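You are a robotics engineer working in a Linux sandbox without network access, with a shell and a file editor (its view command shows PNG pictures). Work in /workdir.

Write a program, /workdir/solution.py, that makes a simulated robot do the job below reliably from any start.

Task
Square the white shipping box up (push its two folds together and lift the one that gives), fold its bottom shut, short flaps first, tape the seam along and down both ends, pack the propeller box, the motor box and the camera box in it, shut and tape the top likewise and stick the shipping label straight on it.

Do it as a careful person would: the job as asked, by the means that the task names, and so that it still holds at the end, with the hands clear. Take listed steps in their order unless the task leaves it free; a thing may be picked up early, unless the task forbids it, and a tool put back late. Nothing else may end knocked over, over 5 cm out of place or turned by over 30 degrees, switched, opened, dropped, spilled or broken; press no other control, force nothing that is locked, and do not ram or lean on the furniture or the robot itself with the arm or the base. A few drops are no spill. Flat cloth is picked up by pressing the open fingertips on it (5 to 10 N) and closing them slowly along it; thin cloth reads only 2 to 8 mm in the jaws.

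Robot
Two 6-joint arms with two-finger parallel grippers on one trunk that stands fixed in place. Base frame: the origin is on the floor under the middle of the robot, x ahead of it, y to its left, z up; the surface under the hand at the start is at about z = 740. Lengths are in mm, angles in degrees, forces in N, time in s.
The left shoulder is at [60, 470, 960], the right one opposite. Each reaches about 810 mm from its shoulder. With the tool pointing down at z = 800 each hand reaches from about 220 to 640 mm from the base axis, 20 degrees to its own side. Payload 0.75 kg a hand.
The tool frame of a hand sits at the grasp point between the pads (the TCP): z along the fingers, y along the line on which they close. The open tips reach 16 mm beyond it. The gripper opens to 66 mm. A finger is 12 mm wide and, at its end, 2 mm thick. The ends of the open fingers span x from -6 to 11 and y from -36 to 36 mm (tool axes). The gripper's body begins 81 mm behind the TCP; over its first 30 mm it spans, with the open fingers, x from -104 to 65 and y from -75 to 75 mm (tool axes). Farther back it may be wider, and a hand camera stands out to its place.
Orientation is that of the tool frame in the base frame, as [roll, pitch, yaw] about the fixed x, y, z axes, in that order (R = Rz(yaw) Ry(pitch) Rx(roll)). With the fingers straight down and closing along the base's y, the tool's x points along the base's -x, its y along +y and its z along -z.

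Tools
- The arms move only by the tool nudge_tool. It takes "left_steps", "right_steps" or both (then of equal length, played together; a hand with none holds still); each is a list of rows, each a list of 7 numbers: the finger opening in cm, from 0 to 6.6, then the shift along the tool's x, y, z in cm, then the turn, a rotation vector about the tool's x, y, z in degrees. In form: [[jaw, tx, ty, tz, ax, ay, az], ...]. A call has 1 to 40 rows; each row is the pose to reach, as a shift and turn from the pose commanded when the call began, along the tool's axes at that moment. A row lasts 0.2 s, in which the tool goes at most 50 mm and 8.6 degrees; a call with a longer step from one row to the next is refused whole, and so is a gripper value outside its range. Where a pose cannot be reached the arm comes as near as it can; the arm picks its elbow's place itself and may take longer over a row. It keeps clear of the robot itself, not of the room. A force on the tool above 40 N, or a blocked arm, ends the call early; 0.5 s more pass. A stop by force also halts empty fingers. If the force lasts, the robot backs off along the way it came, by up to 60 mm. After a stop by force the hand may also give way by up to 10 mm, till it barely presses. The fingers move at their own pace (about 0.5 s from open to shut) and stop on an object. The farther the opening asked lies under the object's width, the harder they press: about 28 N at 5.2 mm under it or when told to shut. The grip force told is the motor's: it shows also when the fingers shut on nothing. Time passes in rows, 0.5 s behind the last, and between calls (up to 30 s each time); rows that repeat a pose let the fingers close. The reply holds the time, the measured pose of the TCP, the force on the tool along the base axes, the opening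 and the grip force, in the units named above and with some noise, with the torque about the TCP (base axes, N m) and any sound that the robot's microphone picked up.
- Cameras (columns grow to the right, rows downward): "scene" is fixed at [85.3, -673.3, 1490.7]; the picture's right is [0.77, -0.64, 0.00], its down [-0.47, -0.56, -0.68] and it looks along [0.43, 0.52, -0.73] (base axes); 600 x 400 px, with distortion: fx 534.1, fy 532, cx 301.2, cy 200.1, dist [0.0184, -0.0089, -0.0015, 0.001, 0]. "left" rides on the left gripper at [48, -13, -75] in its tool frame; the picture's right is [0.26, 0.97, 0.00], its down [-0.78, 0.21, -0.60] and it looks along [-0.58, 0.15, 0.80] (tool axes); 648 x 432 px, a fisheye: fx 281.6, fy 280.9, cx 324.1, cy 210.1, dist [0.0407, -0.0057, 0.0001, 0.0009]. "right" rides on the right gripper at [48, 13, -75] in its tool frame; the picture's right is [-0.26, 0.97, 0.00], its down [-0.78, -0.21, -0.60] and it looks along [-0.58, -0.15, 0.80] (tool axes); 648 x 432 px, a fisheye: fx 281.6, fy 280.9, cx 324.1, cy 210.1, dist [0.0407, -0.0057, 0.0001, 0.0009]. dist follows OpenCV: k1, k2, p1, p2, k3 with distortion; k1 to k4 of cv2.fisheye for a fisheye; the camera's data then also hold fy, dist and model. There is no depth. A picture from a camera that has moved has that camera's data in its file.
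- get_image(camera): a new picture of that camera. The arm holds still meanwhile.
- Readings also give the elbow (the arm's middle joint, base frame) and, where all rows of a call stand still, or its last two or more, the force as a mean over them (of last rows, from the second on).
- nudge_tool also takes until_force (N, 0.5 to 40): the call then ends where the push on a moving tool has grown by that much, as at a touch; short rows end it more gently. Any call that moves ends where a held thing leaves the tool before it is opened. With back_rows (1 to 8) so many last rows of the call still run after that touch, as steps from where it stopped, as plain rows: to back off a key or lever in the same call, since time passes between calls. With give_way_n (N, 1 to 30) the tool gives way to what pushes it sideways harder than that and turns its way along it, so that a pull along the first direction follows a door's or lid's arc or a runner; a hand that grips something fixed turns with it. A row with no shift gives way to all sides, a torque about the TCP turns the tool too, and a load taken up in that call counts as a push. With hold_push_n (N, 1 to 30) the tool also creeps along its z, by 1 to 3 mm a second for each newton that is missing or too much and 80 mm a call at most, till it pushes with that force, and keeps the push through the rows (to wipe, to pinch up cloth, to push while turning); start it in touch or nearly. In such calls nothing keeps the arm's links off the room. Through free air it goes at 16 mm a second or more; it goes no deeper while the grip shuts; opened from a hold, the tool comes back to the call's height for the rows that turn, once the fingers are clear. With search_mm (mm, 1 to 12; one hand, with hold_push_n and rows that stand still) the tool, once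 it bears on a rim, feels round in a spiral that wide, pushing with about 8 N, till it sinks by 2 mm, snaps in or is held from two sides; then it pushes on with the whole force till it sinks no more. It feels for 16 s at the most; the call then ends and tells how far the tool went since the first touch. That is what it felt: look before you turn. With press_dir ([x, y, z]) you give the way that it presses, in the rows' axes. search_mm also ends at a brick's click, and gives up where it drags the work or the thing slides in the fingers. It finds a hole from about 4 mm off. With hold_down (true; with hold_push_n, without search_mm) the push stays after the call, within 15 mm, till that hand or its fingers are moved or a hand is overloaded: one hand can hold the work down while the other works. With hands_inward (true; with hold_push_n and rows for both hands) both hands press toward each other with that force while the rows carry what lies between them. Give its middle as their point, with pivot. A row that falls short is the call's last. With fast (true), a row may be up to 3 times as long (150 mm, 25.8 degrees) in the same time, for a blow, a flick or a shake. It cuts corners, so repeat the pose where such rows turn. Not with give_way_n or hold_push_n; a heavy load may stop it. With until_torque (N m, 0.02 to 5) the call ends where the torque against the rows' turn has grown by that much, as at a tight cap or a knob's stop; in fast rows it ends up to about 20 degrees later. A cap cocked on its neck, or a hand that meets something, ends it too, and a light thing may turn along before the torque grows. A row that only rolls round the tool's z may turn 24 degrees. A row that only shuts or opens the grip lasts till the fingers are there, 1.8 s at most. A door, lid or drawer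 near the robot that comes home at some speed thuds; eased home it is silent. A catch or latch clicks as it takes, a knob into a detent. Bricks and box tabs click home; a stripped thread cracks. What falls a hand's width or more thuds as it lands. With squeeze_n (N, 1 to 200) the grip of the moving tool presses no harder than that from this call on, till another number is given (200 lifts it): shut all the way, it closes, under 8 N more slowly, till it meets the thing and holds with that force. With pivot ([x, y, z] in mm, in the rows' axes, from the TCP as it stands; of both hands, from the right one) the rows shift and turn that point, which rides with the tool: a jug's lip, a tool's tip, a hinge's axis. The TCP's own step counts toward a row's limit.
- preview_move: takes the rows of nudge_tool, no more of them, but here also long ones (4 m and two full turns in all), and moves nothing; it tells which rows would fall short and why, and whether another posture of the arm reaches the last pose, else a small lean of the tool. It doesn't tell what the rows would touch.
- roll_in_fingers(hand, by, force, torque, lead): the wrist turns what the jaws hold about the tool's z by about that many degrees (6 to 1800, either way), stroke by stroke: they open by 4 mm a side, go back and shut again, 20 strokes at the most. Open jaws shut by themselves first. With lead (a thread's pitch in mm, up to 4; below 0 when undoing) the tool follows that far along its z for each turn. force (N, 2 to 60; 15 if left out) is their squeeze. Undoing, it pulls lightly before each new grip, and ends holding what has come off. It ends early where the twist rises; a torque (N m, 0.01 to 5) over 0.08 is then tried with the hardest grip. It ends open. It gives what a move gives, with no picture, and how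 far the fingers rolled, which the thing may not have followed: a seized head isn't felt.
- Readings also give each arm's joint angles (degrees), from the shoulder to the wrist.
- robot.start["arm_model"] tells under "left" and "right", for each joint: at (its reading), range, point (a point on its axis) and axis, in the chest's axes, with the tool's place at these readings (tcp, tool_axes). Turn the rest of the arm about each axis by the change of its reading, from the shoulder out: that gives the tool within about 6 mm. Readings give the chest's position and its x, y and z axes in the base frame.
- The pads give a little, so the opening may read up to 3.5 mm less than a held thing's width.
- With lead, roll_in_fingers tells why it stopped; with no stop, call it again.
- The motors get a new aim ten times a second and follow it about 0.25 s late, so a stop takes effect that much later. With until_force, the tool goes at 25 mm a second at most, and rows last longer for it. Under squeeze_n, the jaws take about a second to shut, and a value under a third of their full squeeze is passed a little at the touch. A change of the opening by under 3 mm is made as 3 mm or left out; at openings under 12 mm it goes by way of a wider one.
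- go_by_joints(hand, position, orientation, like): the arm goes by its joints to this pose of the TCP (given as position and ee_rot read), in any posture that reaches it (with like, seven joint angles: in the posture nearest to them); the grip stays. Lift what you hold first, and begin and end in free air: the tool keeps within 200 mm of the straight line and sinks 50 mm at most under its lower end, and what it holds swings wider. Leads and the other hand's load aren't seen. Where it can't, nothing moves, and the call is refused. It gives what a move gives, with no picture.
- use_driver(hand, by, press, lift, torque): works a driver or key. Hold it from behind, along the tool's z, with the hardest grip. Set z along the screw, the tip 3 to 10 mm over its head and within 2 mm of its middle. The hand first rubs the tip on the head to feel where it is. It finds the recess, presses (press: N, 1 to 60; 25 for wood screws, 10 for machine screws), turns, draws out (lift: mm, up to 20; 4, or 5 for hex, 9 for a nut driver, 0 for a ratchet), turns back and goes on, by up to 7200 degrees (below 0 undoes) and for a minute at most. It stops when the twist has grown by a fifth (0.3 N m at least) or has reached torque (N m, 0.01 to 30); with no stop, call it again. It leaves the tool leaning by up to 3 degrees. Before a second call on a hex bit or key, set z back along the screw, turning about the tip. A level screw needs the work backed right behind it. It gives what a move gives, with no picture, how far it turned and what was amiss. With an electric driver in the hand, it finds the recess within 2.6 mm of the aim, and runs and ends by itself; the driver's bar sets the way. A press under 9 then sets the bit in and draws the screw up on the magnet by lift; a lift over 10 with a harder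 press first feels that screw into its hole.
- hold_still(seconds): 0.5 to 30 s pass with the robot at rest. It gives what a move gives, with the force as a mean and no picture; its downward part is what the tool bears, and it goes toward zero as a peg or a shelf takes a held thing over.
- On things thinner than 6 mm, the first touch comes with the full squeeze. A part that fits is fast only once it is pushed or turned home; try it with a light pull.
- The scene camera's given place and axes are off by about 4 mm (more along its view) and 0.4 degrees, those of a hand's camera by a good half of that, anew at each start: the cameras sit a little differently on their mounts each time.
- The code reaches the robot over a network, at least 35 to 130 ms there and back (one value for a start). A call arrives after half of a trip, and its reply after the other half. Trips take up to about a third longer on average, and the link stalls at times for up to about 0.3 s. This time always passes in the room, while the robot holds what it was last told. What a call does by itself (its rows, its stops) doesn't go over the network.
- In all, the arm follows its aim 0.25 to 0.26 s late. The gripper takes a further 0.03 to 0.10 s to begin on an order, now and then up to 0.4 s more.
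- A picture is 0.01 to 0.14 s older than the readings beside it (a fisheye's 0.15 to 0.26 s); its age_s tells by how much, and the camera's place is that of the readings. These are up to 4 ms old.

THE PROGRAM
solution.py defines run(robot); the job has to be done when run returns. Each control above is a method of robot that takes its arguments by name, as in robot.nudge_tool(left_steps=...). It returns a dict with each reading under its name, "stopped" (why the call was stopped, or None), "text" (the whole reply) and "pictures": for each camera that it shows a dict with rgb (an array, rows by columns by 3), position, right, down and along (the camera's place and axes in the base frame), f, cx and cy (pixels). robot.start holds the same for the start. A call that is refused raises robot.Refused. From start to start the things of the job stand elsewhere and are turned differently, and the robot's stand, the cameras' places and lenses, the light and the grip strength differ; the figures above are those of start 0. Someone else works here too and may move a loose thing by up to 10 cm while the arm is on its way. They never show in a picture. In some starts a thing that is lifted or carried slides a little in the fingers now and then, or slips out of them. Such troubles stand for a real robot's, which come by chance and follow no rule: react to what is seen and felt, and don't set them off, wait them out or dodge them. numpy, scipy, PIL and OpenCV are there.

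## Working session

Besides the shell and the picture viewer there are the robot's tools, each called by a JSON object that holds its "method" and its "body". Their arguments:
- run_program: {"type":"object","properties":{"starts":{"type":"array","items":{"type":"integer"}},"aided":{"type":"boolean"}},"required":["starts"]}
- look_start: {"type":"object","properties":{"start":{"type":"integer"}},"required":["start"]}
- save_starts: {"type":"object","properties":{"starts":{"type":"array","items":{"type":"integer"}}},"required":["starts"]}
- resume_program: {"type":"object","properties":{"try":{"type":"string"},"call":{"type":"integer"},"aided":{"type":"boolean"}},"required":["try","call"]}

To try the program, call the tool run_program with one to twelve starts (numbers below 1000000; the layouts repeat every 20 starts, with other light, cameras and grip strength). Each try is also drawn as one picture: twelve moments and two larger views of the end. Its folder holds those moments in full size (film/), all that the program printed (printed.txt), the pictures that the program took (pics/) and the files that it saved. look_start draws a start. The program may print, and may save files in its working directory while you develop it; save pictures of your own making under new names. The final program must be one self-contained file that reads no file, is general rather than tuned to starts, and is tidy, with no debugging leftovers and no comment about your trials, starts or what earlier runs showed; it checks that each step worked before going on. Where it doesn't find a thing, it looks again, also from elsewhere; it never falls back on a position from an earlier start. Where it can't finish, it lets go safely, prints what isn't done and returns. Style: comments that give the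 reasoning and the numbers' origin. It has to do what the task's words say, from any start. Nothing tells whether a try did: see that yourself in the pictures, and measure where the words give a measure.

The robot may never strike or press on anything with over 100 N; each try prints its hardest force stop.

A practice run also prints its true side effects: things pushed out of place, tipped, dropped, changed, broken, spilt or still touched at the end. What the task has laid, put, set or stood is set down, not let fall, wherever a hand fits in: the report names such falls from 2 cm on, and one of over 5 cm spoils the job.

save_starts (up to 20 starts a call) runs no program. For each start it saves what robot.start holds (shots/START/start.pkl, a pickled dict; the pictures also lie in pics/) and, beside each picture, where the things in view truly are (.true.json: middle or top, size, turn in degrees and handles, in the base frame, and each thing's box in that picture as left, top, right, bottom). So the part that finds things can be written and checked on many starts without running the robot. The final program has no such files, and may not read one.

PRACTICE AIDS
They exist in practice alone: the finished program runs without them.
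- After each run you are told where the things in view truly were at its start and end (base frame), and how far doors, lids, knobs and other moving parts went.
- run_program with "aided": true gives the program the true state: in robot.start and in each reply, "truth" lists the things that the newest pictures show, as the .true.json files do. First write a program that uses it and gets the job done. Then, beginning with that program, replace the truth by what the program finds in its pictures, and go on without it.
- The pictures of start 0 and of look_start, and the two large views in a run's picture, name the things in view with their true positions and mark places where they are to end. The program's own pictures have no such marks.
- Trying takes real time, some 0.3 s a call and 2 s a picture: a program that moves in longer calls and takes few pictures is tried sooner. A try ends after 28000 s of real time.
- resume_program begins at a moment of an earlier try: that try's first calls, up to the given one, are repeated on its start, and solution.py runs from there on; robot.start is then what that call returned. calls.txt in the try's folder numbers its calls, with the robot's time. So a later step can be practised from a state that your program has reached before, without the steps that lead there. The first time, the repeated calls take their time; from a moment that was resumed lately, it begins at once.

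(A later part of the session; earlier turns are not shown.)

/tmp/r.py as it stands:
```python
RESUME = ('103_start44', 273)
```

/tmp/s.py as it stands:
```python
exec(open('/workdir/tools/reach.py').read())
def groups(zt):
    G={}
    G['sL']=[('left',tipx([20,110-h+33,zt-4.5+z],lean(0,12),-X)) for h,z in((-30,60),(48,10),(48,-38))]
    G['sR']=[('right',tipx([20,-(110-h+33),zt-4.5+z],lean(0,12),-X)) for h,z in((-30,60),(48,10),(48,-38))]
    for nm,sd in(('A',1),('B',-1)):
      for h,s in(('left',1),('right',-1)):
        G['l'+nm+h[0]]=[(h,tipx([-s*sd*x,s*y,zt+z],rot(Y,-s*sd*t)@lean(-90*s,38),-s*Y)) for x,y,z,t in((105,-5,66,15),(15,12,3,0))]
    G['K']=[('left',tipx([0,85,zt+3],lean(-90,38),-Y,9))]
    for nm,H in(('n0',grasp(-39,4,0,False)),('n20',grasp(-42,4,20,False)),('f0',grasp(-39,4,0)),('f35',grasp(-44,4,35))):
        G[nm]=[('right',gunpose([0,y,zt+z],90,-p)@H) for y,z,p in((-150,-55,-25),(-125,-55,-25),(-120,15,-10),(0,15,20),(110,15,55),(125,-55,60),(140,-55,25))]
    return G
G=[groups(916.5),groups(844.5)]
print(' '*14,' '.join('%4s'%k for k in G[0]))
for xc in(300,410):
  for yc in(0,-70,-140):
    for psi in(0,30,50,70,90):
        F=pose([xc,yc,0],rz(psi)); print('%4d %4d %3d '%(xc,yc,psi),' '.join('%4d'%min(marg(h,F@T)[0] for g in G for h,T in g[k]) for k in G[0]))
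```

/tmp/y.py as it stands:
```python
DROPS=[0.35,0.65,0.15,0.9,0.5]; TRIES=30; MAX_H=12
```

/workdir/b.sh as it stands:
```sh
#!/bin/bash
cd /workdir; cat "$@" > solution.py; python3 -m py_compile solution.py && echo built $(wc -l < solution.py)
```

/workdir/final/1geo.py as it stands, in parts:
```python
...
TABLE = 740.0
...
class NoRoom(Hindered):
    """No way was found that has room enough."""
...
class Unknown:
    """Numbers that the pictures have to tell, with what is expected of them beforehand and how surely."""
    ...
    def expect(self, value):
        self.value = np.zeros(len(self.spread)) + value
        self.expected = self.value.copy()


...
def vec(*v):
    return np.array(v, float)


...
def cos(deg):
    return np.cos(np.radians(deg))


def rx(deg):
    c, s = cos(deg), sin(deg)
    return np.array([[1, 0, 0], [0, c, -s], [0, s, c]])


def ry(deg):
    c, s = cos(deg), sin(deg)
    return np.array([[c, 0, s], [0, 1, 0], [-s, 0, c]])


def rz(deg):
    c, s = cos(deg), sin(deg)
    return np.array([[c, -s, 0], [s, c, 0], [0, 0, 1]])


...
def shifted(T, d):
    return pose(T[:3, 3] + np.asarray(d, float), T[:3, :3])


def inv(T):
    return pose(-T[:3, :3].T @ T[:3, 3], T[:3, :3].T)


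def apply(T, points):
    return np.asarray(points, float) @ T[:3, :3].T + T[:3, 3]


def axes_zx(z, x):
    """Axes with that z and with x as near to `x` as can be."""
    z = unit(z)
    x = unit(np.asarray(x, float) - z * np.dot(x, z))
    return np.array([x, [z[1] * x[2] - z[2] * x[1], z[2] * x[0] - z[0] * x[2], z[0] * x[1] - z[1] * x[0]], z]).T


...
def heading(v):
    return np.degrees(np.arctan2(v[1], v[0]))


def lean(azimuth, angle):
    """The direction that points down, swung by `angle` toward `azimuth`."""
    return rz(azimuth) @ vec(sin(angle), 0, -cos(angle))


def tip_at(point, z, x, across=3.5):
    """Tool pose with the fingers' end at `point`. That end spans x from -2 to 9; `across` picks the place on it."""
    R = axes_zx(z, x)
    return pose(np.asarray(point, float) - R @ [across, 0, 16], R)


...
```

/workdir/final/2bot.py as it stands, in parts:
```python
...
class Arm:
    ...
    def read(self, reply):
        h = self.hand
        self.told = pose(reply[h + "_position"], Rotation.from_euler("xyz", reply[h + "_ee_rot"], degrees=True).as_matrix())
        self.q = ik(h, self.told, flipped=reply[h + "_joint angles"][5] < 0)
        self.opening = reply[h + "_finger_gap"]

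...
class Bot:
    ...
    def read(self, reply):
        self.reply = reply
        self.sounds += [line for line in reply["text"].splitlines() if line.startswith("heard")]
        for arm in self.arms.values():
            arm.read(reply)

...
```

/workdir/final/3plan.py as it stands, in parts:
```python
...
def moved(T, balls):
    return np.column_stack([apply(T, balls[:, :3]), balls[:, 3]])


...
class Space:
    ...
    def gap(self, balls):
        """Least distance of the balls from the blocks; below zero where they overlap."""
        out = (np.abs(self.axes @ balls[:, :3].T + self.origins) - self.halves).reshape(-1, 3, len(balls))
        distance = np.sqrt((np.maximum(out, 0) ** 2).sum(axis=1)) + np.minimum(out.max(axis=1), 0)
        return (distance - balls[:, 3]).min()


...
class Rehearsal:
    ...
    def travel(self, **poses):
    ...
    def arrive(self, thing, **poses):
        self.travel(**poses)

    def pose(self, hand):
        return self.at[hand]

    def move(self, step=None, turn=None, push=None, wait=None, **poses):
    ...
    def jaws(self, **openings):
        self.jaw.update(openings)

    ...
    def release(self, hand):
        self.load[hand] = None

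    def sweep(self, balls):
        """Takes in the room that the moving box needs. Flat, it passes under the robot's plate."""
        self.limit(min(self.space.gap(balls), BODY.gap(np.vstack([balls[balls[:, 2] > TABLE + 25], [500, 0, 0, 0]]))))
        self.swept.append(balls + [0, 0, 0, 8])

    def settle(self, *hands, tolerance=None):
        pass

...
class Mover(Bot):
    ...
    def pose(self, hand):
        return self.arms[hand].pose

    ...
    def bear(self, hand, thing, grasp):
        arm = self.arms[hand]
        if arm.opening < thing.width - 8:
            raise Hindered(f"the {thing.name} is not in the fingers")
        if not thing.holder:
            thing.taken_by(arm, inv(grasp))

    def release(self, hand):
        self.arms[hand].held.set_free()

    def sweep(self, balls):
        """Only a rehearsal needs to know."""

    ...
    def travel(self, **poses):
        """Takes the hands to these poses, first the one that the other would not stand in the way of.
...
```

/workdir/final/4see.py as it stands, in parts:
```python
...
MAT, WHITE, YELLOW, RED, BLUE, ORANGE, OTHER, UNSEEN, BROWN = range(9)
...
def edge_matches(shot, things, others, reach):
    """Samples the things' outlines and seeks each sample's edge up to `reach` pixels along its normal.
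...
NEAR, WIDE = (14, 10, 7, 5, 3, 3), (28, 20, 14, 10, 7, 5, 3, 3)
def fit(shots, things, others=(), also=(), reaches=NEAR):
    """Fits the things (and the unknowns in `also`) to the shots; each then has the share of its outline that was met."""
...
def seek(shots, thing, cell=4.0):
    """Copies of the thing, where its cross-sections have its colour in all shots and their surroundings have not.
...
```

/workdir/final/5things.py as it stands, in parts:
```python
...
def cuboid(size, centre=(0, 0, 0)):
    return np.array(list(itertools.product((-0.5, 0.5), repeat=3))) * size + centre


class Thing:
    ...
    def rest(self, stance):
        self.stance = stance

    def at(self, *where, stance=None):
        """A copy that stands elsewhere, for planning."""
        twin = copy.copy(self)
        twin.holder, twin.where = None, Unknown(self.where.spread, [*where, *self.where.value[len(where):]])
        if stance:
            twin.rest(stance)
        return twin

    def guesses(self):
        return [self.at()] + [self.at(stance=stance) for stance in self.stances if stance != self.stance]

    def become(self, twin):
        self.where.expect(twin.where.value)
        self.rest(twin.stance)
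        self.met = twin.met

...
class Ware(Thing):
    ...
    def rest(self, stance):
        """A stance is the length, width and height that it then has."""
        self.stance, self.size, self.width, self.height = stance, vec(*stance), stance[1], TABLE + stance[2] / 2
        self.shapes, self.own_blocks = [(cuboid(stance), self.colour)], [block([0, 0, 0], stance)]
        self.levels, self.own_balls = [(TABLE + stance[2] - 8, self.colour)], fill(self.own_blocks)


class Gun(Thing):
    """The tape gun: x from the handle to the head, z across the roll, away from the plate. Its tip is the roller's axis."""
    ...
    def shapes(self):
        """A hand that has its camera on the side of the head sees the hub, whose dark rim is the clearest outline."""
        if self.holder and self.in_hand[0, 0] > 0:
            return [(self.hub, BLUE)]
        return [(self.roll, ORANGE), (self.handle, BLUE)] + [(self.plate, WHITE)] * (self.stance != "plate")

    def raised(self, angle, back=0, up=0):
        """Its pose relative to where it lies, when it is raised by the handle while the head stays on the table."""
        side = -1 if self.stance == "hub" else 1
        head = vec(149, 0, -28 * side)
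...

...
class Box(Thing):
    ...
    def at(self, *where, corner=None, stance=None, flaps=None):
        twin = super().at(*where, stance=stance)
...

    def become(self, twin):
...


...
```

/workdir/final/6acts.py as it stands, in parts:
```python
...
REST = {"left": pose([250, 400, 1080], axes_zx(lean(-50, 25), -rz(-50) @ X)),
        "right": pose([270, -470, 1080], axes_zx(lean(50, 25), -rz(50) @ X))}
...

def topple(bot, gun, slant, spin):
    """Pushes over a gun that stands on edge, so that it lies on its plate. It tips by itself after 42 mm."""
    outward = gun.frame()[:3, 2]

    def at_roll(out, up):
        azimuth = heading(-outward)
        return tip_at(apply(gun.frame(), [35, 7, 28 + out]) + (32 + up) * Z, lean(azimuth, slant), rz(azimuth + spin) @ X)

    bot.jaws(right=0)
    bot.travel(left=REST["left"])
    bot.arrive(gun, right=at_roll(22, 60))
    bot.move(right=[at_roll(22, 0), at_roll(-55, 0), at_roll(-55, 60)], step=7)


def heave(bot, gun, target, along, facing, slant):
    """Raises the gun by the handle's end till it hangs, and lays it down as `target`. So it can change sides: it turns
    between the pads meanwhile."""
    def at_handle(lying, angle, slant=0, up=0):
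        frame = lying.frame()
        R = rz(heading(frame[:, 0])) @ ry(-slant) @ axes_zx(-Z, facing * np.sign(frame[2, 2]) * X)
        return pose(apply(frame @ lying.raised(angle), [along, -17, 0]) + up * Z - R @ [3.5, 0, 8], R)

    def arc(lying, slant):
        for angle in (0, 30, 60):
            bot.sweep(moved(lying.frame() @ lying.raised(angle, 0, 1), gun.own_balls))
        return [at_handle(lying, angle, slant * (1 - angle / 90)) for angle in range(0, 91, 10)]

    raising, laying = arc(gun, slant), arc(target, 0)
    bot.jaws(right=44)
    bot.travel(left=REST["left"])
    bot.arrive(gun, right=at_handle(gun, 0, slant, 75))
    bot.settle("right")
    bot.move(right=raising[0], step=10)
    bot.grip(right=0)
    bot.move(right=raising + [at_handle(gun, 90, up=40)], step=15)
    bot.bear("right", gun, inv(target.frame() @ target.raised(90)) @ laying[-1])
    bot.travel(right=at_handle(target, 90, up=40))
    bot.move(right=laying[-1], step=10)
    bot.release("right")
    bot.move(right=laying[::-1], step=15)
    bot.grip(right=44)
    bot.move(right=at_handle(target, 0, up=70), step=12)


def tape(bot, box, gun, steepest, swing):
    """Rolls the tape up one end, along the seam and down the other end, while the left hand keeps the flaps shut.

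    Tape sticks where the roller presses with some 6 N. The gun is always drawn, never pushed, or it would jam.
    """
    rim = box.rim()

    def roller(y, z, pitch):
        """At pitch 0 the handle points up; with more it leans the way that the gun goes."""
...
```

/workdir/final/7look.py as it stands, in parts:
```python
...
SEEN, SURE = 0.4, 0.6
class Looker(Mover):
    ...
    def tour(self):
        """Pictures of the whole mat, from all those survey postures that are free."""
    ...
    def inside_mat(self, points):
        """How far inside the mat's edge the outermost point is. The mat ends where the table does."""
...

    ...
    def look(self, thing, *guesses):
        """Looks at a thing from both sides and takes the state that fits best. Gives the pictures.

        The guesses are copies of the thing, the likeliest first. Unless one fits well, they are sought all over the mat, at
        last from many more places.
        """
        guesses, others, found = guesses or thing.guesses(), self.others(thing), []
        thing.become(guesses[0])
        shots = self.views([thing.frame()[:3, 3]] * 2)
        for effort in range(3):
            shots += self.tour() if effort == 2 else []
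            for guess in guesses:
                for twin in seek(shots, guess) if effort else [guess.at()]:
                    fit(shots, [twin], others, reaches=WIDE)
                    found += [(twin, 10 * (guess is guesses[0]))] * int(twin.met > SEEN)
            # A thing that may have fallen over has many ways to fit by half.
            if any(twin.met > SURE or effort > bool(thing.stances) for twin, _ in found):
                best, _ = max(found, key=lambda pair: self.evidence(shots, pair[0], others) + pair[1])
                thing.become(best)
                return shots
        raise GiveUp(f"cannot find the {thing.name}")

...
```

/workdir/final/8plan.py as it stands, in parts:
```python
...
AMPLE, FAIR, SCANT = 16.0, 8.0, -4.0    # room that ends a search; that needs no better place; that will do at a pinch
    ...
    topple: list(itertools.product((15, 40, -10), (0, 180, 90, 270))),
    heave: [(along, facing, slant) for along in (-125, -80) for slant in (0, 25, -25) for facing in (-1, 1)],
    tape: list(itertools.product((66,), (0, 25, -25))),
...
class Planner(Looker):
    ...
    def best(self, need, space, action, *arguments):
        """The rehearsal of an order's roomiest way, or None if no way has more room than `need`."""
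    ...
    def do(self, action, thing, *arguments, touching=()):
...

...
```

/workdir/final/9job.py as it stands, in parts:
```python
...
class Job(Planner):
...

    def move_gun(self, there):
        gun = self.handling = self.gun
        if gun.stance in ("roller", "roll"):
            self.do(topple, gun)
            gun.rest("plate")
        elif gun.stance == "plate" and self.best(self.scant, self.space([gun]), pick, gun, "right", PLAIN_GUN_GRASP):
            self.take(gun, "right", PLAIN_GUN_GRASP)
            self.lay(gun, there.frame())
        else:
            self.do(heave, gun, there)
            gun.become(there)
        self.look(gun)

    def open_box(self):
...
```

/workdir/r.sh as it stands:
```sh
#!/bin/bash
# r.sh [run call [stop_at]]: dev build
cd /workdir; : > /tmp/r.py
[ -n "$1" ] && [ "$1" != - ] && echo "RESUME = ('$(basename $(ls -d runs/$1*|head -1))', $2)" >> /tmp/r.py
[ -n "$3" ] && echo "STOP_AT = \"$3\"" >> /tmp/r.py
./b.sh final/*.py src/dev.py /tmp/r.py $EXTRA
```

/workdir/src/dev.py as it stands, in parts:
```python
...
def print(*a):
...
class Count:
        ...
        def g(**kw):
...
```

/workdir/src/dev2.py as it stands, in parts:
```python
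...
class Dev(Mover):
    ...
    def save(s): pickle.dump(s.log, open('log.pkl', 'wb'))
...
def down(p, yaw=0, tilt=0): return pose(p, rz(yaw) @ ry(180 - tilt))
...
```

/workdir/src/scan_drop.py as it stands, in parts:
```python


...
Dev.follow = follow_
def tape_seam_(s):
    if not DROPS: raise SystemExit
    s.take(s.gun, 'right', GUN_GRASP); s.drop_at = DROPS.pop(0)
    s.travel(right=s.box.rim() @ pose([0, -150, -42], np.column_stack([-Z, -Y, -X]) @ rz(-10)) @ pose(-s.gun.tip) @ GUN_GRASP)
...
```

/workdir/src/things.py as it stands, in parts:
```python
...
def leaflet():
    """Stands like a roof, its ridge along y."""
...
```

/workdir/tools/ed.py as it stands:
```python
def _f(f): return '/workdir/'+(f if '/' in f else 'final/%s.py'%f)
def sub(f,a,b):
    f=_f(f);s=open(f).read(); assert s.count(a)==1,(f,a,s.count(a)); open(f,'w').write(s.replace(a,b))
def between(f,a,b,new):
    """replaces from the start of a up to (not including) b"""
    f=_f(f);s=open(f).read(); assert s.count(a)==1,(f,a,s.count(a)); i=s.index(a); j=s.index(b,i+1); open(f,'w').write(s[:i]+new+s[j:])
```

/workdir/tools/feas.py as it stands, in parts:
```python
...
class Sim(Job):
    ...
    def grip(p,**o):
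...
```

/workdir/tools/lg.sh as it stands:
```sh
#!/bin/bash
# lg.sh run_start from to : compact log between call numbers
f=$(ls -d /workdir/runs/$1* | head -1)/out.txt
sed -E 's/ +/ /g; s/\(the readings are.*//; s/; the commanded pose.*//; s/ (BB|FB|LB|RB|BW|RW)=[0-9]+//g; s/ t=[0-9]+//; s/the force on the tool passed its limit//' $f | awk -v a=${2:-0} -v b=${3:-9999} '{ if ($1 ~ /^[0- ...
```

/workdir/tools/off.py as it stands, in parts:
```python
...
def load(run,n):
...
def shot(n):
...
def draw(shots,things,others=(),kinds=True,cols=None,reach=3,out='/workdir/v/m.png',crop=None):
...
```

```bash
cd /workdir && python3 - <<'EOF'
exec(open('/workdir/tools/ed.py').read())
between('6acts','def heave(','def tape(','''def heave(bot, gun, target, along, facing, slant, drag):
    """Raises the gun by the handle till it hangs, and lays it down as `target`. It turns between the pads meanwhile, so it
    can change sides. The head is dragged by `drag` if the arm does not reach over it."""
    def at_handle(lying, angle, slant=0, drag=0, up=0):
        frame = lying.frame()
        R = rz(heading(frame[:, 0])) @ ry(-slant * cos(angle)) @ axes_zx(-Z, facing * np.sign(frame[2, 2]) * X)
        T = frame @ lying.raised(angle, drag * (1 - cos(angle)))
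        bot.sweep(moved(T, gun.own_balls))
        return pose(apply(T, [along, -17, 0]) + up * Z - R @ [3.5, 0, 8], R)

    bot.jaws(right=44)
    bot.travel(left=REST["left"])
    bot.arrive(gun, right=at_handle(gun, 0, slant, up=75))
    bot.settle("right")
    bot.move(right=at_handle(gun, 0, slant), step=10)
    bot.grip(right=0)
    bot.move(right=[at_handle(gun, angle, slant, drag) for angle in range(10, 91, 10)] + [at_handle(gun, 90, 0, drag, 40)], step=15)
    if target:
        bot.bear("right", gun, inv(target.frame() @ target.raised(90)) @ at_handle(target, 90))
        bot.travel(right=at_handle(target, 90, up=40))
        bot.move(right=at_handle(target, 90), step=10)
        bot.release("right")
        bot.move(right=[at_handle(target, angle) for angle in range(80, -1, -10)], step=15)
        bot.grip(right=44)
        bot.move(right=at_handle(target, 0, up=70), step=12)


''')
sub('8plan','''[(along, facing, slant) for along in (-125, -80) for slant in (0, 25, -25) for facing in (-1, 1)]''','''[(along, facing, slant, drag) for along in (-120, -80) for drag in (0, 100, 200) for slant in (0, 25, -25) for facing in (-1, 1)]''')
sub('9job','''        else:
            self.do(heave, gun, there)
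            gun.become(there)
''','''        else:
            there = self.heaving_spot()
            self.do(heave, gun, there)
            gun.become(there)
''')
sub('9job','''    def move_gun(self, there):
''','''    def heaving_spot(self):
        """A place in the middle of the free mat where the hanging gun can be laid down."""
        gun, space = self.gun, self.space([self.gun])
        start = self.best(self.scant, space, heave, gun, None)
        for turn, x, y in itertools.product((10, 50, -30, 90, -90), (420, 380, 460), (-540, -480, -600)) if start else []:
            there = gun.at(x, y, turn, stance="plate")
            if self.inside_mat([there.where.value]) > 60 and self.best(min(FAIR, start.room - 3), space, heave, gun, there):
                return there
        raise NoRoom("no room to turn the tape gun over")

    def move_gun(self, there):
''')
EOF
cat > /tmp/o4.py <<'EOF'
exec(open('/workdir/tools/off.py').read())
import time
J=load(sys.argv[1],int(sys.argv[2]));g=J.gun
print(J.leaflet.where.value,J.mat[:,0].min(0),J.box.where.value)
for y in (-720,-620,-520,-420,-320):
  row=[]
  for x in (300,380,460,540):
    s=''
    for h in range(0,360,45):
        g.become(g.at(x,y,h,stance='hub'));sp=J.space([g])
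        if sp.gap(moved(g.frame(),g.own_balls))<0: s+='_';continue
        b=J.best(-12,sp,heave,g,None)
        if not b: s+='.';continue
        J.scant=-12
        try: t=J.heaving_spot();s+='#' if b.room>-4 else '+'
        except NoRoom: s+='t'
    row.append(s)
  print(y,*row,flush=True)
print(t.where.value)
EOF
time python3 /tmp/o4.py 103_start44 273
```

```text
[ 843.  -245.6    2.5] [ 280. -770.] [374.7 -60.3  54.7  87.4]
-720 +#__#__# ##__#__# ##__#__# ##__#__#
-620 .+#..### ######## ######## ########
-520 .+#..### ######## ######## ########
-420 .+#..### ######## ######## ########
-320 .+#..### ######_# ##_##### ########
[ 380. -540.   10.]
real	1m6.492s
user	1m6.663s
sys	0m0.016s
```

```bash
cd /workdir && echo "DROPS=[0.35,0.65,0.15,0.9,0.5]; TRIES=30; MAX_H=9" > /tmp/y.py; EXTRA="src/scan_drop.py /tmp/y.py" ./r.sh 103_start44 273
```

```text
built 2555
```

{"method": "resume_program", "body": {"try": "103_start44", "call": 273, "aided": true}}

```text
start 44: the program ran to its end; ended at 730 s after 110 calls; force stops 0; side effects: none; picture: runs/110_start44/film.png
truly, at the start (base frame, mm): white shipping box middle [436.0, -221.0, 742.0], turned -79.0 degrees; propeller box middle [444.0, -9.0, 755.0], turned -91.0 degrees; white shipping box inside top [392.0, -229.0, 818.0], turned -79.0 degrees; motor box middle [323.0, -36.0, 760.0], turned -28.0 degrees; camera box middle [382.0, 144.0, 757.0], turned -2.0 degrees; shipping label middle [527.0, 34.0, 815.0], turned -80.0 degrees; white shipping box back bottom flap middle [376.0, -384.0, 751.0], turned to 0.0 degrees (shut 90.0, open 0.0); white shipping box back wall middle [464.0, -368.0, 751.0], turned to 178.0 degrees (shut 90.0, open 0.0); white shipping box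 right bottom flap middle [387.0, -418.0, 744.0], turned to -0.0 degrees (shut 90.0, open 0.0); label feeder middle [553.0, 38.0, 777.0], turned -80.0 degrees; white shipping box front bottom flap middle [349.0, -237.0, 742.0], turned to 0.0 degrees (shut 90.0, open 0.0); white shipping box right wall middle [470.0, -403.0, 744.0], turned to 2.0 degrees (shut 90.0, open 0.0); white shipping box left bottom flap middle [346.0, -202.0, 748.0], turned to 0.0 degrees (shut 90.0, open 0.0); white shipping box left wall middle [430.0, -186.0, 748.0], turned to 2.0 degrees (shut 90.0, open 0.0); white shipping box back top flap middle [551.0, -352.0, 751.0], turned to 0.0 degrees (shut 90.0, open 0.0); white shipping box right top flap middle [554.0, -387.0, 744.0], turned to -0.0 degrees (shut 90.0, open 0.0)
truly, at the end (base frame, mm): white shipping box middle [328.0, -124.0, 866.0], turned -36.0 degrees; camera box middle [382.0, 144.0, 757.0], turned -2.0 degrees; shipping label middle [527.0, 34.0, 815.0], turned -80.0 degrees; blue tape gun middle [490.0, -636.0, 789.0], turned 61.0 degrees; white shipping box front bottom flap middle [344.0, -102.0, 944.0], turned to 46.3 degrees (shut 90.0, open 0.0); white shipping box right bottom flap middle [436.0, -105.0, 913.0], turned to 91.0 degrees (shut 90.0, open 0.0); white shipping box right wall middle [467.0, -129.0, 866.0], turned to 87.4 degrees (shut 90.0, open 0.0)
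truly, parts that move: white shipping box back bottom flap turns from 90 (shut) to 0 (open) degrees: 0 at the start, 0 to 46.4 on the way, 46.4 at the end; white shipping box back wall turns from 90 (shut) to 0 (open) degrees: 178 at the start, 92.6 to 178 on the way, 92.6 at the end; white shipping box right bottom flap turns from 90 (shut) to 0 (open) degrees: -0 at the start, -0 to 91 on the way, 91 at the end; white shipping box front bottom flap turns from 90 (shut) to 0 (open) degrees: 0 at the start, 0 to 46.3 on the way, 46.3 at the end; white shipping box right wall turns from 90 (shut) to 0 (open) degrees: 2 at the start, 2 to 87.4 on the way, 87.4 at the end; white shipping box left bottom flap turns from 90 (shut) to 0 (open) degrees: 0 at the start, 0 to 90.7 on the way, 90.7 at the end; white shipping box left wall turns from 90 (shut) to 0 (open) degrees: 2 at the start, 2 to 87.4 on the way, 87.4 at the end; white shipping box back top flap turns from 90 (shut) to 0 (open) degrees: 0 at the start, -0.8 to 0 on the way, -0.8 at the end
While trying to tape the bottom: the tape gun has left the fingers.
Giving up: cannot find the tape gun. Not done: tape the bottom; turn the box over; bend the long top flaps out
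```

```bash
cd /workdir && W=150 tools/lg.sh 110_start44 | grep -v "look on flaps" | head -60
```

```text
STEP 273 tape the bottom cpu=0
 273 pick tape g room 39 ()
 DROP from [ 464.9 -511.6 948.3] x [ 29.3 46.6 -83.5] z [-11.3 88.4 45.3]
PRINT While trying to tape the bottom: the tape gun has left the fingers.
 334 look tape gun roll [ 447.6 -616.7 788. ] 75.7 met 0.47 | off [-0.4 5.3 -1. ] yaw 75.0 tilt 90
STEP 334 lay the tape gun ready cpu=14
 334 topple tape g room 67 (15, 180)
PRINT Giving up: cannot find the tape gun. Not done: tape the bottom; turn the box over; bend the long top flaps out; pack the propeller box; pack the
END 383 cpu=25
```

```bash
cd /workdir && cat > /tmp/o2.py <<'EOF'
exec(open('/workdir/tools/off.py').read())
J=load('110_start44',334)
others=J.others(J.gun)
ns=sorted(n for n in CAMS);print([(n,CAMS[n][0][0]) for n in ns])
A=[shot(n) for n in ns if n<=334][-22:];B=[shot(n) for n in ns if n>334]
g=J.gun.at();h=J.gun.at(490,-636,61)
for t,S in (g,A),(h,B):
    fit(S,[t],others);print(t.where.value,t.met)
def near(S,t): return sorted((s for s in S if t in edge_matches(s,[t],others,3)),key=lambda s:-len(edge_matches(s,[t],others,3)[t][0]))[:3]
draw(near(A,g),[g],crop=300,cols=3,kinds=False,out='v/a.png');draw(near(B,h),[h],crop=300,cols=3,kinds=False,out='v/b.png')
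im=Image.fromarray(np.vstack([np.array(Image.open('v/%s.png'%k)) for k in 'ab']));im.resize((1350,900)).save('v/m.png')
EOF
python3 /tmp/o2.py
```

```text
[(6, 'l'), (8, 'l'), (10, 'l'), (12, 'l'), (14, 'l'), (16, 'l'), (18, 'l'), (20, 'l'), (22, 'l'), (24, 'l'), (26, 'l'), (29, 'r'), (31, 'r'), (33, 'r'), (35, 'r'), (37, 'r'), (39, 'r'), (41, 'r'), (43, 'r'), (45, 'r'), (47, 'r'), (49, 'r'), (51, 's'), (55, 'r'), (56, 's'), (62, 'r'), (64, 'r'), (66, 'r'), (80, 's'), (81, 'l'), (82, 'r'), (86, 'l'), (87, 's'), (101, 'l'), (103, 'l'), (106, 'l'), (115, 'l'), (116, 's'), (125, 'l'), (127, 'l'), (129, 'l'), (143, 'l'), (144, 'r'), (145, 's'), (156, 's'), (157, 'l'), (158, 'r'), (161, 'l'), (162, 'r'), (163, 's'), (175, 's'), (176, 'l'), (177, 'r'), (180, 'r'), (181, 's'), (192, 's'), (193, 'l'), (194, 'r'), (198, 'l'), (199, 'r'), (200, 's'), (212, 's'), (213, 'l'), (214, 'r'), (218, 'l'), (219, 'r'), (220, 's'), (231, 's'), (232, 'l'), (233, 'r'), (236, 'l'), (237, 'r'), (238, 's'), (252, 's'), (253, 'l'), (254, 'r'), (258, 'l'), (259, 'r'), (260, 's'), (271, 's'), (272, 'l'), (273, 'r'), (278, 'r'), (279, 's'), (283, 'r'), (292, 's'), (293, 'l'), (294, 'r'), (297, 's'), (298, 'l'), (299, 'r'), (303, 'l'), (305, 'l'), (307, 'l'), (309, 'l'), (311, 'l'), (313, 'l'), (315, 'l'), (317, 'l'), (320, 'r'), (322, 'r'), (324, 'r'), (326, 'r'), (328, 'r'), (330, 'r'), (332, 'r'), (334, 's'), (338, 'r'), (339, 's'), (344, 's'), (345, 'l'), (346, 'r'), (350, 'l'), (352, 'l'), (354, 'l'), (356, 'l'), (358, 'l'), (360, 'l'), (362, 'l'), (364, 'l'), (367, 'r'), (369, 'r'), (371, 'r'), (373, 'r'), (375, 'r'), (377, 'r'), (379, 'r'), (381, 's')]Traceback (most recent call last):
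  File "/tmp/o2.py", line 5, in <module>
    A=[shot(n) for n in ns if n<=334][-22:];B=[shot(n) for n in ns if n>334]
       ~~~~^^^
  File "<string>", line 13, in shot
IndexError: list index out of range
```

View /workdir/v/m.png

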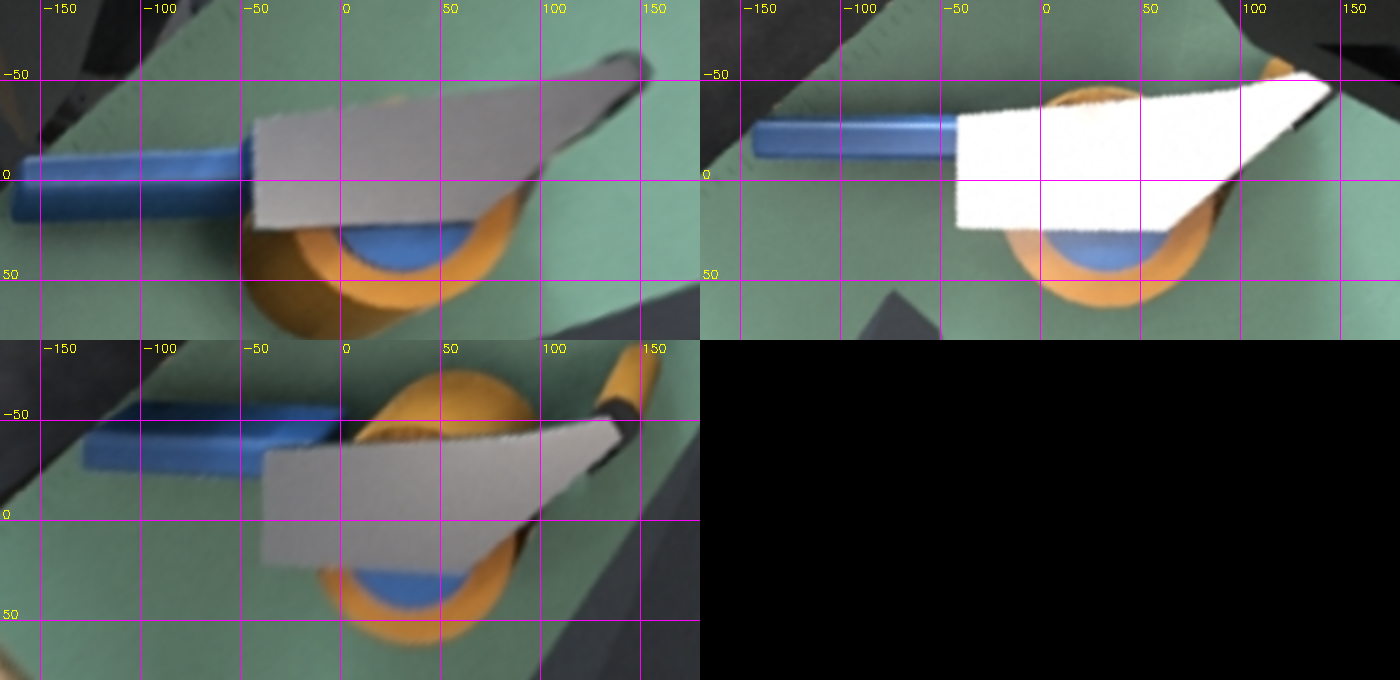

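```bash
cd /workdir && sed -i 's/;print(\[(n,CAMS.*//; s/A=\[shot(n) for n in ns if n<=334\]\[-22:\]/A=[shot(n) for n in ns if 294<n<=334]/' /tmp/o2.py && rm v/m.png && python3 /tmp/o2.py
```

```text
[ 447.1 -616.2   75.8] 0.3584905660377358
[ 488.1 -630.1   59.8] 0.2725563909774436
```

View /workdir/v/m.png

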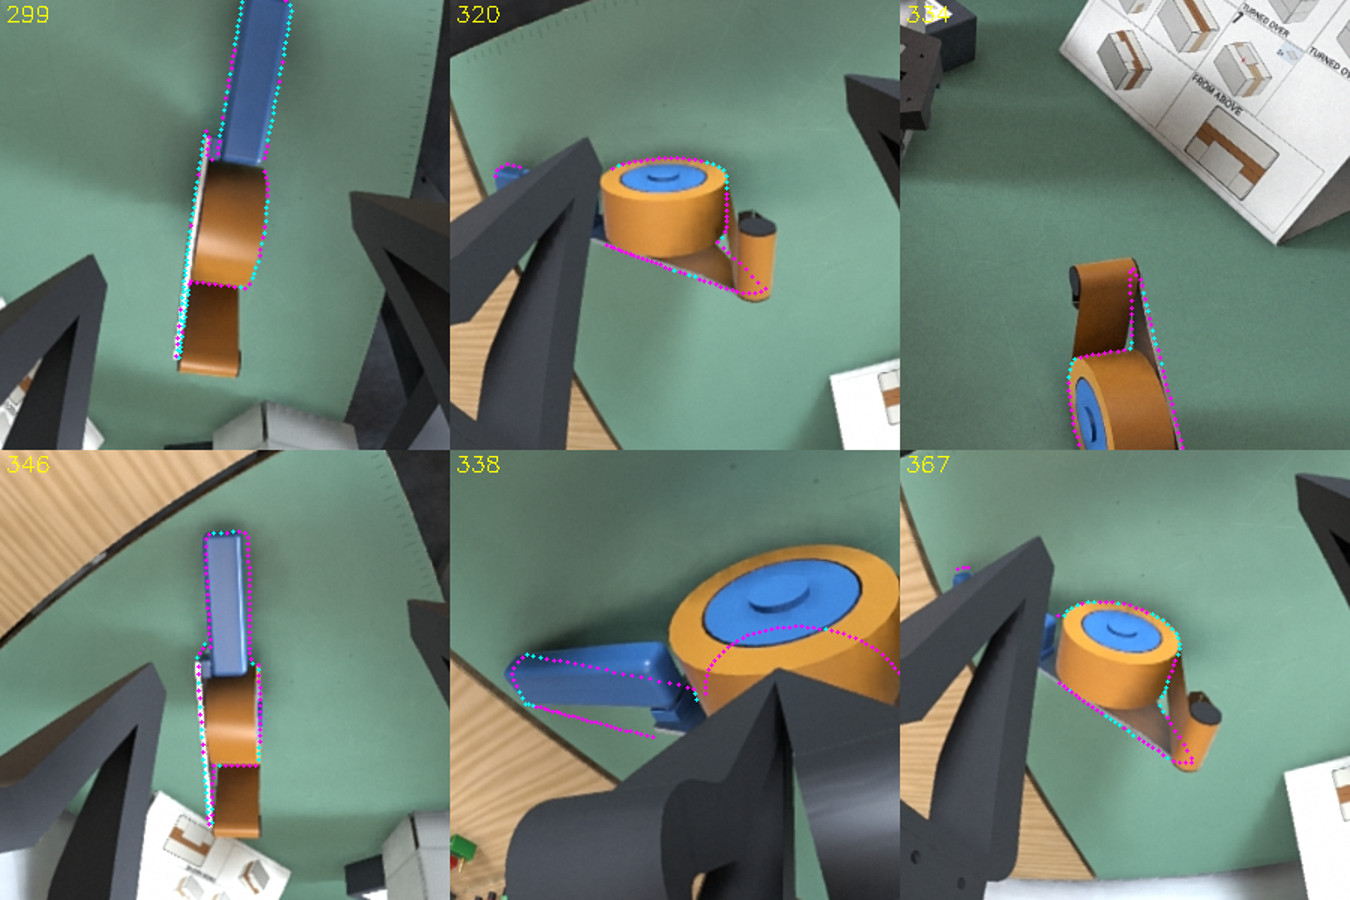

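```bash
cd /workdir && cat > /tmp/o2.py <<'EOF'
exec(open('/workdir/tools/off.py').read())
J=load('110_start44',334)
others=J.others(J.gun);ns=sorted(CAMS)
A=[shot(n) for n in ns if 294<n<=334];B=[shot(n) for n in ns if n>340]
class G(Gun):
    @property
    def unknowns(s): return [s.where,s.more]
    def frame(s): return shifted(super().frame(),s.more.value[0]*Z)@pose(R=rz(s.more.value[1]))
    @property
    def shapes(s): return super().shapes[:s.k]
for k in 3,2:
  for w,S in ((447,-616,75),A),((490,-632,61),B):
    t=G();t.k=k;t.more=Unknown([10,10]);t.rest('roll');t.where.expect(w);fit(S,[t],others,reaches=WIDE);m=t.met;fit(S[:3],[t],others);print(k,t.where.value,t.more.value,'%.2f %.2f'%(m,t.met))
EOF
python3 /tmp/o2.py
```

```text
3 [ 448.5 -610.1   74.7] [-11.6  -5.6] 0.35 0.58
3 [ 490.1 -632.7   60.9] [-0.2 -0.8] 0.38 0.28
2 [ 448.4 -612.6   74.8] [-8.5 -5.2] 0.45 0.53
2 [ 492.  -632.8   58.6] [-7.   5.5] 0.42 0.19
```

```bash
cd /workdir && cat >> /tmp/o2.py <<'EOF'
t=G();t.k=3;t.more=Unknown([.1,10]);t.rest('roll');t.where.expect((447,-616,75));t.more.expect([1,0]);fit(A,[t],others);print(t.where.value,t.more.value,t.met)
r=[(s,edge_matches(s,[t],others,3).get(t)) for s in A];r=[(s,m) for s,m in r if m is not None]
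print([(s.n,len(m[0]),int(100*np.mean(np.abs(np.nan_to_num(m[3],nan=9))<1.5))) for s,m in r])
S=[s for s,m in sorted(r,key=lambda p:-len(p[1][0]))[:6]]
draw(S,[t],crop=240,cols=2,kinds=True);im=Image.open('v/m.png');im.resize((im.width*3//2,im.height*3//2)).save('v/m.png')
EOF
sed -i 's/^for k in 3,2:/for k in []:/' /tmp/o2.py; python3 /tmp/o2.py
```

```text
[ 446.9 -615.9   75.4] [1.  1.1] 0.3432203389830508
[(297, 49, 30), (299, 143, 52), (307, 4, 0), (311, 3, 66), (313, 10, 0), (315, 10, 60), (320, 79, 13), (322, 53, 45), (324, 16, 37), (326, 35, 17), (334, 63, 14)]
```

View /workdir/v/m.png

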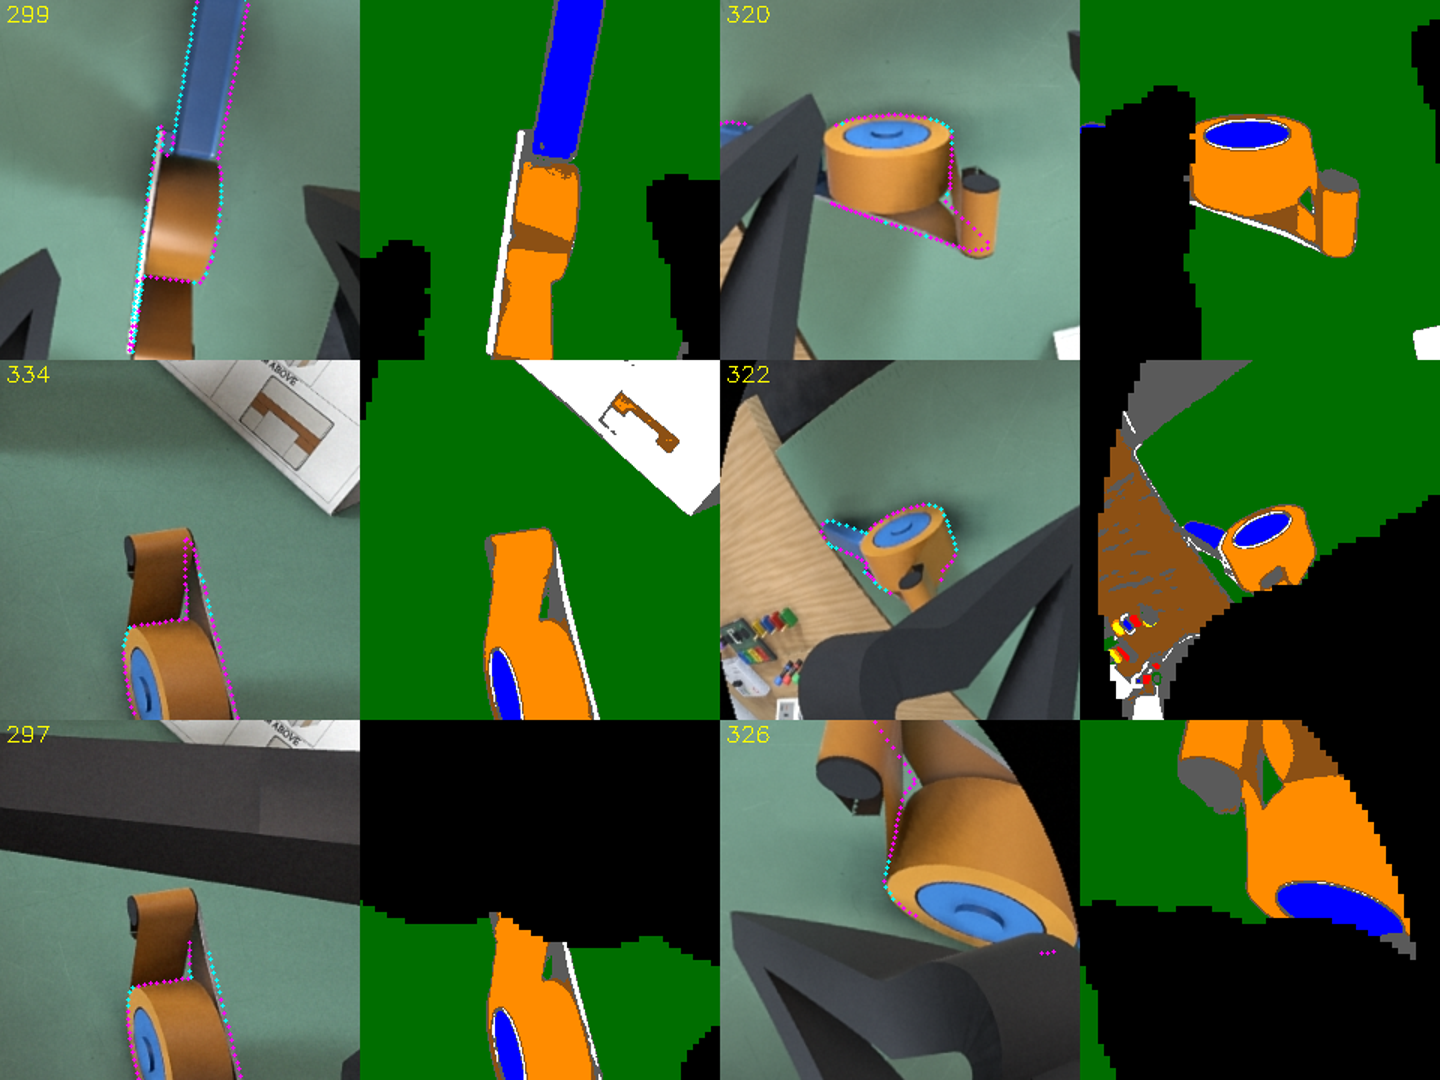

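```bash
cd /workdir && sed -n 76,149p final/4see.py; cat > /tmp/o2.py <<'EOF'
exec(open('/workdir/tools/off.py').read())
J=load('110_start44',334)
others=J.others(J.gun);ns=sorted(CAMS)
A=[shot(n) for n in ns if 294<n<=334];B=[shot(n) for n in ns if n>340]
roller=np.array([rz(a)@[11.5,0,z] for a in range(0,360,30) for z in(-24,24)])+Gun.tip
class G(Gun):
    @property
    def unknowns(s): return [s.where,s.more]
    def frame(s): return shifted(super().frame(),s.more.value[0]*Z)@pose(R=rz(s.more.value[1]))@pose(R=rx(s.more.value[2]))
    @property
    def shapes(s): return [(s.roll,ORANGE),(s.handle,BLUE)]+[(s.hub,BLUE)]*('h' in s.k)+[(roller,ORANGE)]*('r' in s.k)
for k in '','h','hr':
 for sp in .01,5:
  for w,S in ((447,-616,75),A),((490,-632,61),B):
    t=G();t.k=k;t.more=Unknown([sp]*3);t.rest('roll');t.where.expect(w);fit(S,[t],others,reaches=WIDE);m=t.met;print(k,t.where.value,t.more.value,end=' ');fit(S[:3],[t],others);print('%.2f %.2f'%(m,t.met))
EOF
python3 /tmp/o2.py
```

```text
        to_ball = balls[:, :3] - T[:3, 3]
        distance = np.linalg.norm(to_ball, axis=1)
        cover = np.cos(np.arcsin(balls[:, 3] / distance) + np.radians(1.5))
        hidden = (sight @ (to_ball.T / distance) > cover).any(axis=1)
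        # The fisheyes are black beyond some 63 degrees from their axis.
        hidden |= sight @ T[:3, 2] < np.cos(np.radians(61))
        self.kind = colours(self.rgb)
        self.kind[cv2.resize(hidden.reshape(coarse.shape[:2]).astype(np.uint8), (width, height), interpolation=cv2.INTER_NEAREST) > 0] = UNSEEN

    def frames(self):
        return [self.carrier() @ nudged(self.play.value)]

    def pixels(self, points):
        return project(self.lens, self.frames()[0], points)

    def kind_at(self, px):
        px = np.clip(px, -9, 9999).astype(np.float32)
        return cv2.remap(self.kind, px[..., 0], px[..., 1], cv2.INTER_NEAREST, borderValue=UNSEEN)

    def covered_by(self, things):
        """Which of the sight lines, one to every fourth pixel each way, meet the things."""
        eye = self.frames()[0][:3, 3]
        cones = [outline(apply(T, cuboid(2 * half)), eye)[1] for thing in things for T, half in thing.blocks()]
        return np.any([within(normals, self.sight) for normals in cones], axis=0)


def outline(corners, eye):
    """The silhouette of a convex solid: its corners from the eye, and outward normals of the planes through its sides."""
    sight = corners - eye
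    middle = sight.mean(axis=0)
    flat = sight @ axes_zx(middle, [0.3, 0.9, 0.1])
    flat = 1000 * flat[:, :2] / np.maximum(flat[:, 2:], 5)
    ring = sight[cv2.convexHull(flat.astype(np.float32), returnPoints=False).ravel()]
    normals = np.cross(ring, np.roll(ring, -1, axis=0))
    normals /= np.maximum(np.linalg.norm(normals, axis=1, keepdims=True), 1e-9)
    return ring, normals * -np.sign(normals @ middle)[:, None]


def within(normals, sight):
    return (sight @ normals.T < 0).all(axis=1)


def border(inside, outside):
    """Where along lines of half-pixel steps the one kind lies 2.5 to 4 pixels before and the other as far after."""
    return inside[:, :-16] & inside[:, 3:-13] & outside[:, 16:] & outside[:, 13:-3]


def edge_matches(shot, things, others, reach):
    """Samples the things' outlines and seeks each sample's edge up to `reach` pixels along its normal.

    Gives per thing: the solid's number, the point, its normal, and how far out the edge was seen (pixels; NaN if not).
    """
    T, f = shot.frames()[0], shot.lens["f"]
    eye = T[:3, 3]
    cones = [(thing, k, colour, *outline(corners, eye)) for thing in [*things, *others] for k, (corners, colour) in enumerate(thing.solids())]
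    found = {}
    for thing in things:
        parts = []
        for owner, k, colour, ring, normals in cones:
            if owner is thing:
                side = np.roll(ring, -1, axis=0) - ring
                ends = np.cumsum(np.linalg.norm(np.cross(ring, side), axis=1) / (ring ** 2).sum(axis=1) * f)
                along = np.interp(np.arange(2.0, ends[-1], 4.0), np.r_[0, ends], np.arange(len(ends) + 1))
                i = along.astype(int)
                parts.append(np.column_stack([ring[i] + (along - i)[:, None] * side[i], normals[i], np.tile([k, colour], (len(i), 1))]))
        sight, normal, (solid, colour) = (lambda a: (a[:, :3], a[:, 3:6], a[:, 6:].T.astype(int)))(np.vstack(parts))
        pixel = np.linalg.norm(sight, axis=1, keepdims=True) / f
        free = sight @ T[:3, 2] > 0.3 * f * pixel[:, 0]
        for out in (0.3, 4 + reach / 2):
            for cone in cones:
                free &= ~within(cone[4], sight + out * pixel * normal)
        px = project(shot.lens, T, eye + sight)
        free &= shot.kind_at(px[None])[0] != UNSEEN if len(px) else free
        if free.sum() < 3:
 [ 446.7 -616.9   76. ] [-0.  0.  0.] 0.44 0.46
 [ 489.  -631.    61.7] [-0.  0.  0.] 0.44 0.17
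 [ 447.4 -617.1   75.9] [-2.9  0.5  1. ] 0.44 0.56
 [ 489.6 -631.2   61.3] [-1.4  1.1  0.5] 0.44 0.22
h [ 446.7 -617.    76. ] [-0.  0.  0.] 0.43 0.48
h [ 488.9 -630.8   61.7] [-0.  0.  0.] 0.45 0.14
h [ 447.4 -617.1   75.9] [-2.8  0.5  0.9] 0.45 0.57
h [ 489.6 -631.3   61.3] [-1.4  1.4  0.5] 0.44 0.20
hr [ 447.3 -615.2   76. ] [-0.  0.  0.] 0.37 0.40
hr [ 488.9 -629.9   60.2] [0. 0. 0.] 0.40 0.23
hr [ 446.7 -616.4   75.1] [-1.   1.1  2.2] 0.37 0.49
hr [ 489.  -629.9   59.7] [0.6 1.8 1.5] 0.44 0.24
```

```bash
cd /workdir && cat > /tmp/o2.py <<'EOF'
exec(open('/workdir/tools/off.py').read())
sets=[]
J=load('110_start44',334);others=J.others(J.gun);ns=sorted(CAMS)
sets+=[('roll',(447,-616,75),[shot(n) for n in ns if 294<n<=334]),('roll',(490,-632,61),[shot(n) for n in ns if n>340])]
J=load('109_start44',302);sets+=[('hub',(421,-531,30),[shot(n) for n in sorted(CAMS) if 290<n<=302])]
J=load('103_start44',273);sets+=[('plate',J.gun_home.where.value,[shot(n) for n in sorted(CAMS) if n<=51])]
for run in '103_start45','103_start42':
    J=load(run,51);sets+=[('plate',J.gun.where.value,[shot(n) for n in sorted(CAMS) if n<=51])]
sets=[(a,b,[s for s in S if Gun().at(*b,stance=a) in {} or len(edge_matches(s,[Gun().at(*b,stance=a)],[],3))]) for a,b,S in sets]
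names='r z0 z1 hx0 hx1 hy hz0 hz1 cy cz'.split()
p=vec(54,-24,24,-152.5,-25.5,10.5,-18,18,5,5)
def ev(p,show=False):
    r,z0,z1,hx0,hx1,hy,hz0,hz1,cy,cz=p
    roll=np.array([rz(a)@[r,0,z] for a in range(0,360,10) for z in(z0,z1)])+[35,7,0]
    c=[(hx0+hx1)/2,-17,(hz0+hz1)/2];L=hx1-hx0;H=hz1-hz0
    handle=np.vstack([cuboid([L,2*hy,H-2*cz],c),cuboid([L-4,2*hy-2*cy,H],c)])
    class G(Gun):
        shapes=[(roll,ORANGE),(handle,BLUE)]
    out=[]
    for st,w,S in sets:
        t=G();t.rest(st);t.where.expect(w)
        for s in S: s.play.expect(0)
        fit(S,[t],[],reaches=(7,4,3));out.append(t.met)
    return np.array(out)
best=ev(p);print(best*100,flush=True)
for step in 2,1:
  for k in range(10):
    for d in step,-step:
        while True:
            q=p.copy();q[k]+=d;e=ev(q)
            if e.mean()>best.mean()+.004: p,best=q,e
            else: break
  print(p,best*100,flush=True)
EOF
time python3 /tmp/o2.py
```

```text
[34.7 34.8 43.9 38.7 14.5 16.5]
[  54.   -22.    24.  -152.5  -25.5   10.5  -16.    18.     5.     5. ] [39.3 34.3 44.1 40.5 15.3 17.4]
[  54.   -22.    24.  -152.5  -25.5    9.5  -16.    18.     5.     5. ] [41.9 33.4 44.4 39.7 16.1 18.3]
real	0m11.283s
user	0m22.174s
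sys	0m0.144s
```

```bash
cd /workdir && python3 - <<'EOF'
exec(open('/workdir/tools/ed.py').read())
sub('5things','''[(self.plate, WHITE)] * (self.stance != "plate")''','''[(self.plate, WHITE)] * (self.stance == "hub")''')
between('7look','''        for effort in range(3):''','''                best, _ = max(found''','''        # A thing that may have fallen over has many ways to fit by half, and none that fits as well as it did.
        for effort, enough in enumerate((SURE, SURE, 0.3) if thing.stances else (SURE, SEEN, SEEN)):
            shots += self.tour() if effort == 2 else []
            for guess in guesses:
                for twin in seek(shots, guess) if effort else [guess.at()]:
                    fit(shots, [twin], others, reaches=WIDE)
                    found += [(twin, 10 * (guess is guesses[0]))] * int(twin.met > min(enough, SEEN))
            if any(twin.met > enough for twin, _ in found):
''')
between('6acts','def topple(','def heave(','''def topple(bot, gun, slant, spin):
    """Pushes over a gun that stands on edge, so that it lies on its plate. It tips by itself after 25 degrees.

    Pushed level, it only slides; so the fingertip rises with it on an arc about the plate's lower edge.
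    """
    azimuth = heading(-gun.frame()[:3, 2])
    edge = pose([*apply(gun.frame(), [35, 7, -26])[:2], TABLE], rz(azimuth))

    def at_roll(angle, out=0, up=0):
        return edge @ tip_at(ry(angle) @ [-52 - out, 0, 82] + up * Z, lean(0, slant), rz(spin) @ X)

    bot.jaws(right=0)
    bot.travel(left=REST["left"], right=at_roll(0, 22, 60))
    bot.move(right=[at_roll(0, 22)] + [at_roll(angle) for angle in range(0, 51, 10)] + [at_roll(50, up=60)], step=6)


''')
EOF
sed -i 's/^def tape_seam_(s):/def tape_seam_(s):\n    if s.__dict__.setdefault("n_drop", 0) == 0 and FIRST: s.n_drop = 1; exec(FIRST)/' src/scan_drop.py; echo "DROPS=[0.35,0.65,0.15,0.9,0.5]; TRIES=30; MAX_H=9; FIRST=''" > /tmp/y.py; EXTRA="src/scan_drop.py /tmp/y.py" ./r.sh 103_start44 273
```

```text
built 2558
```

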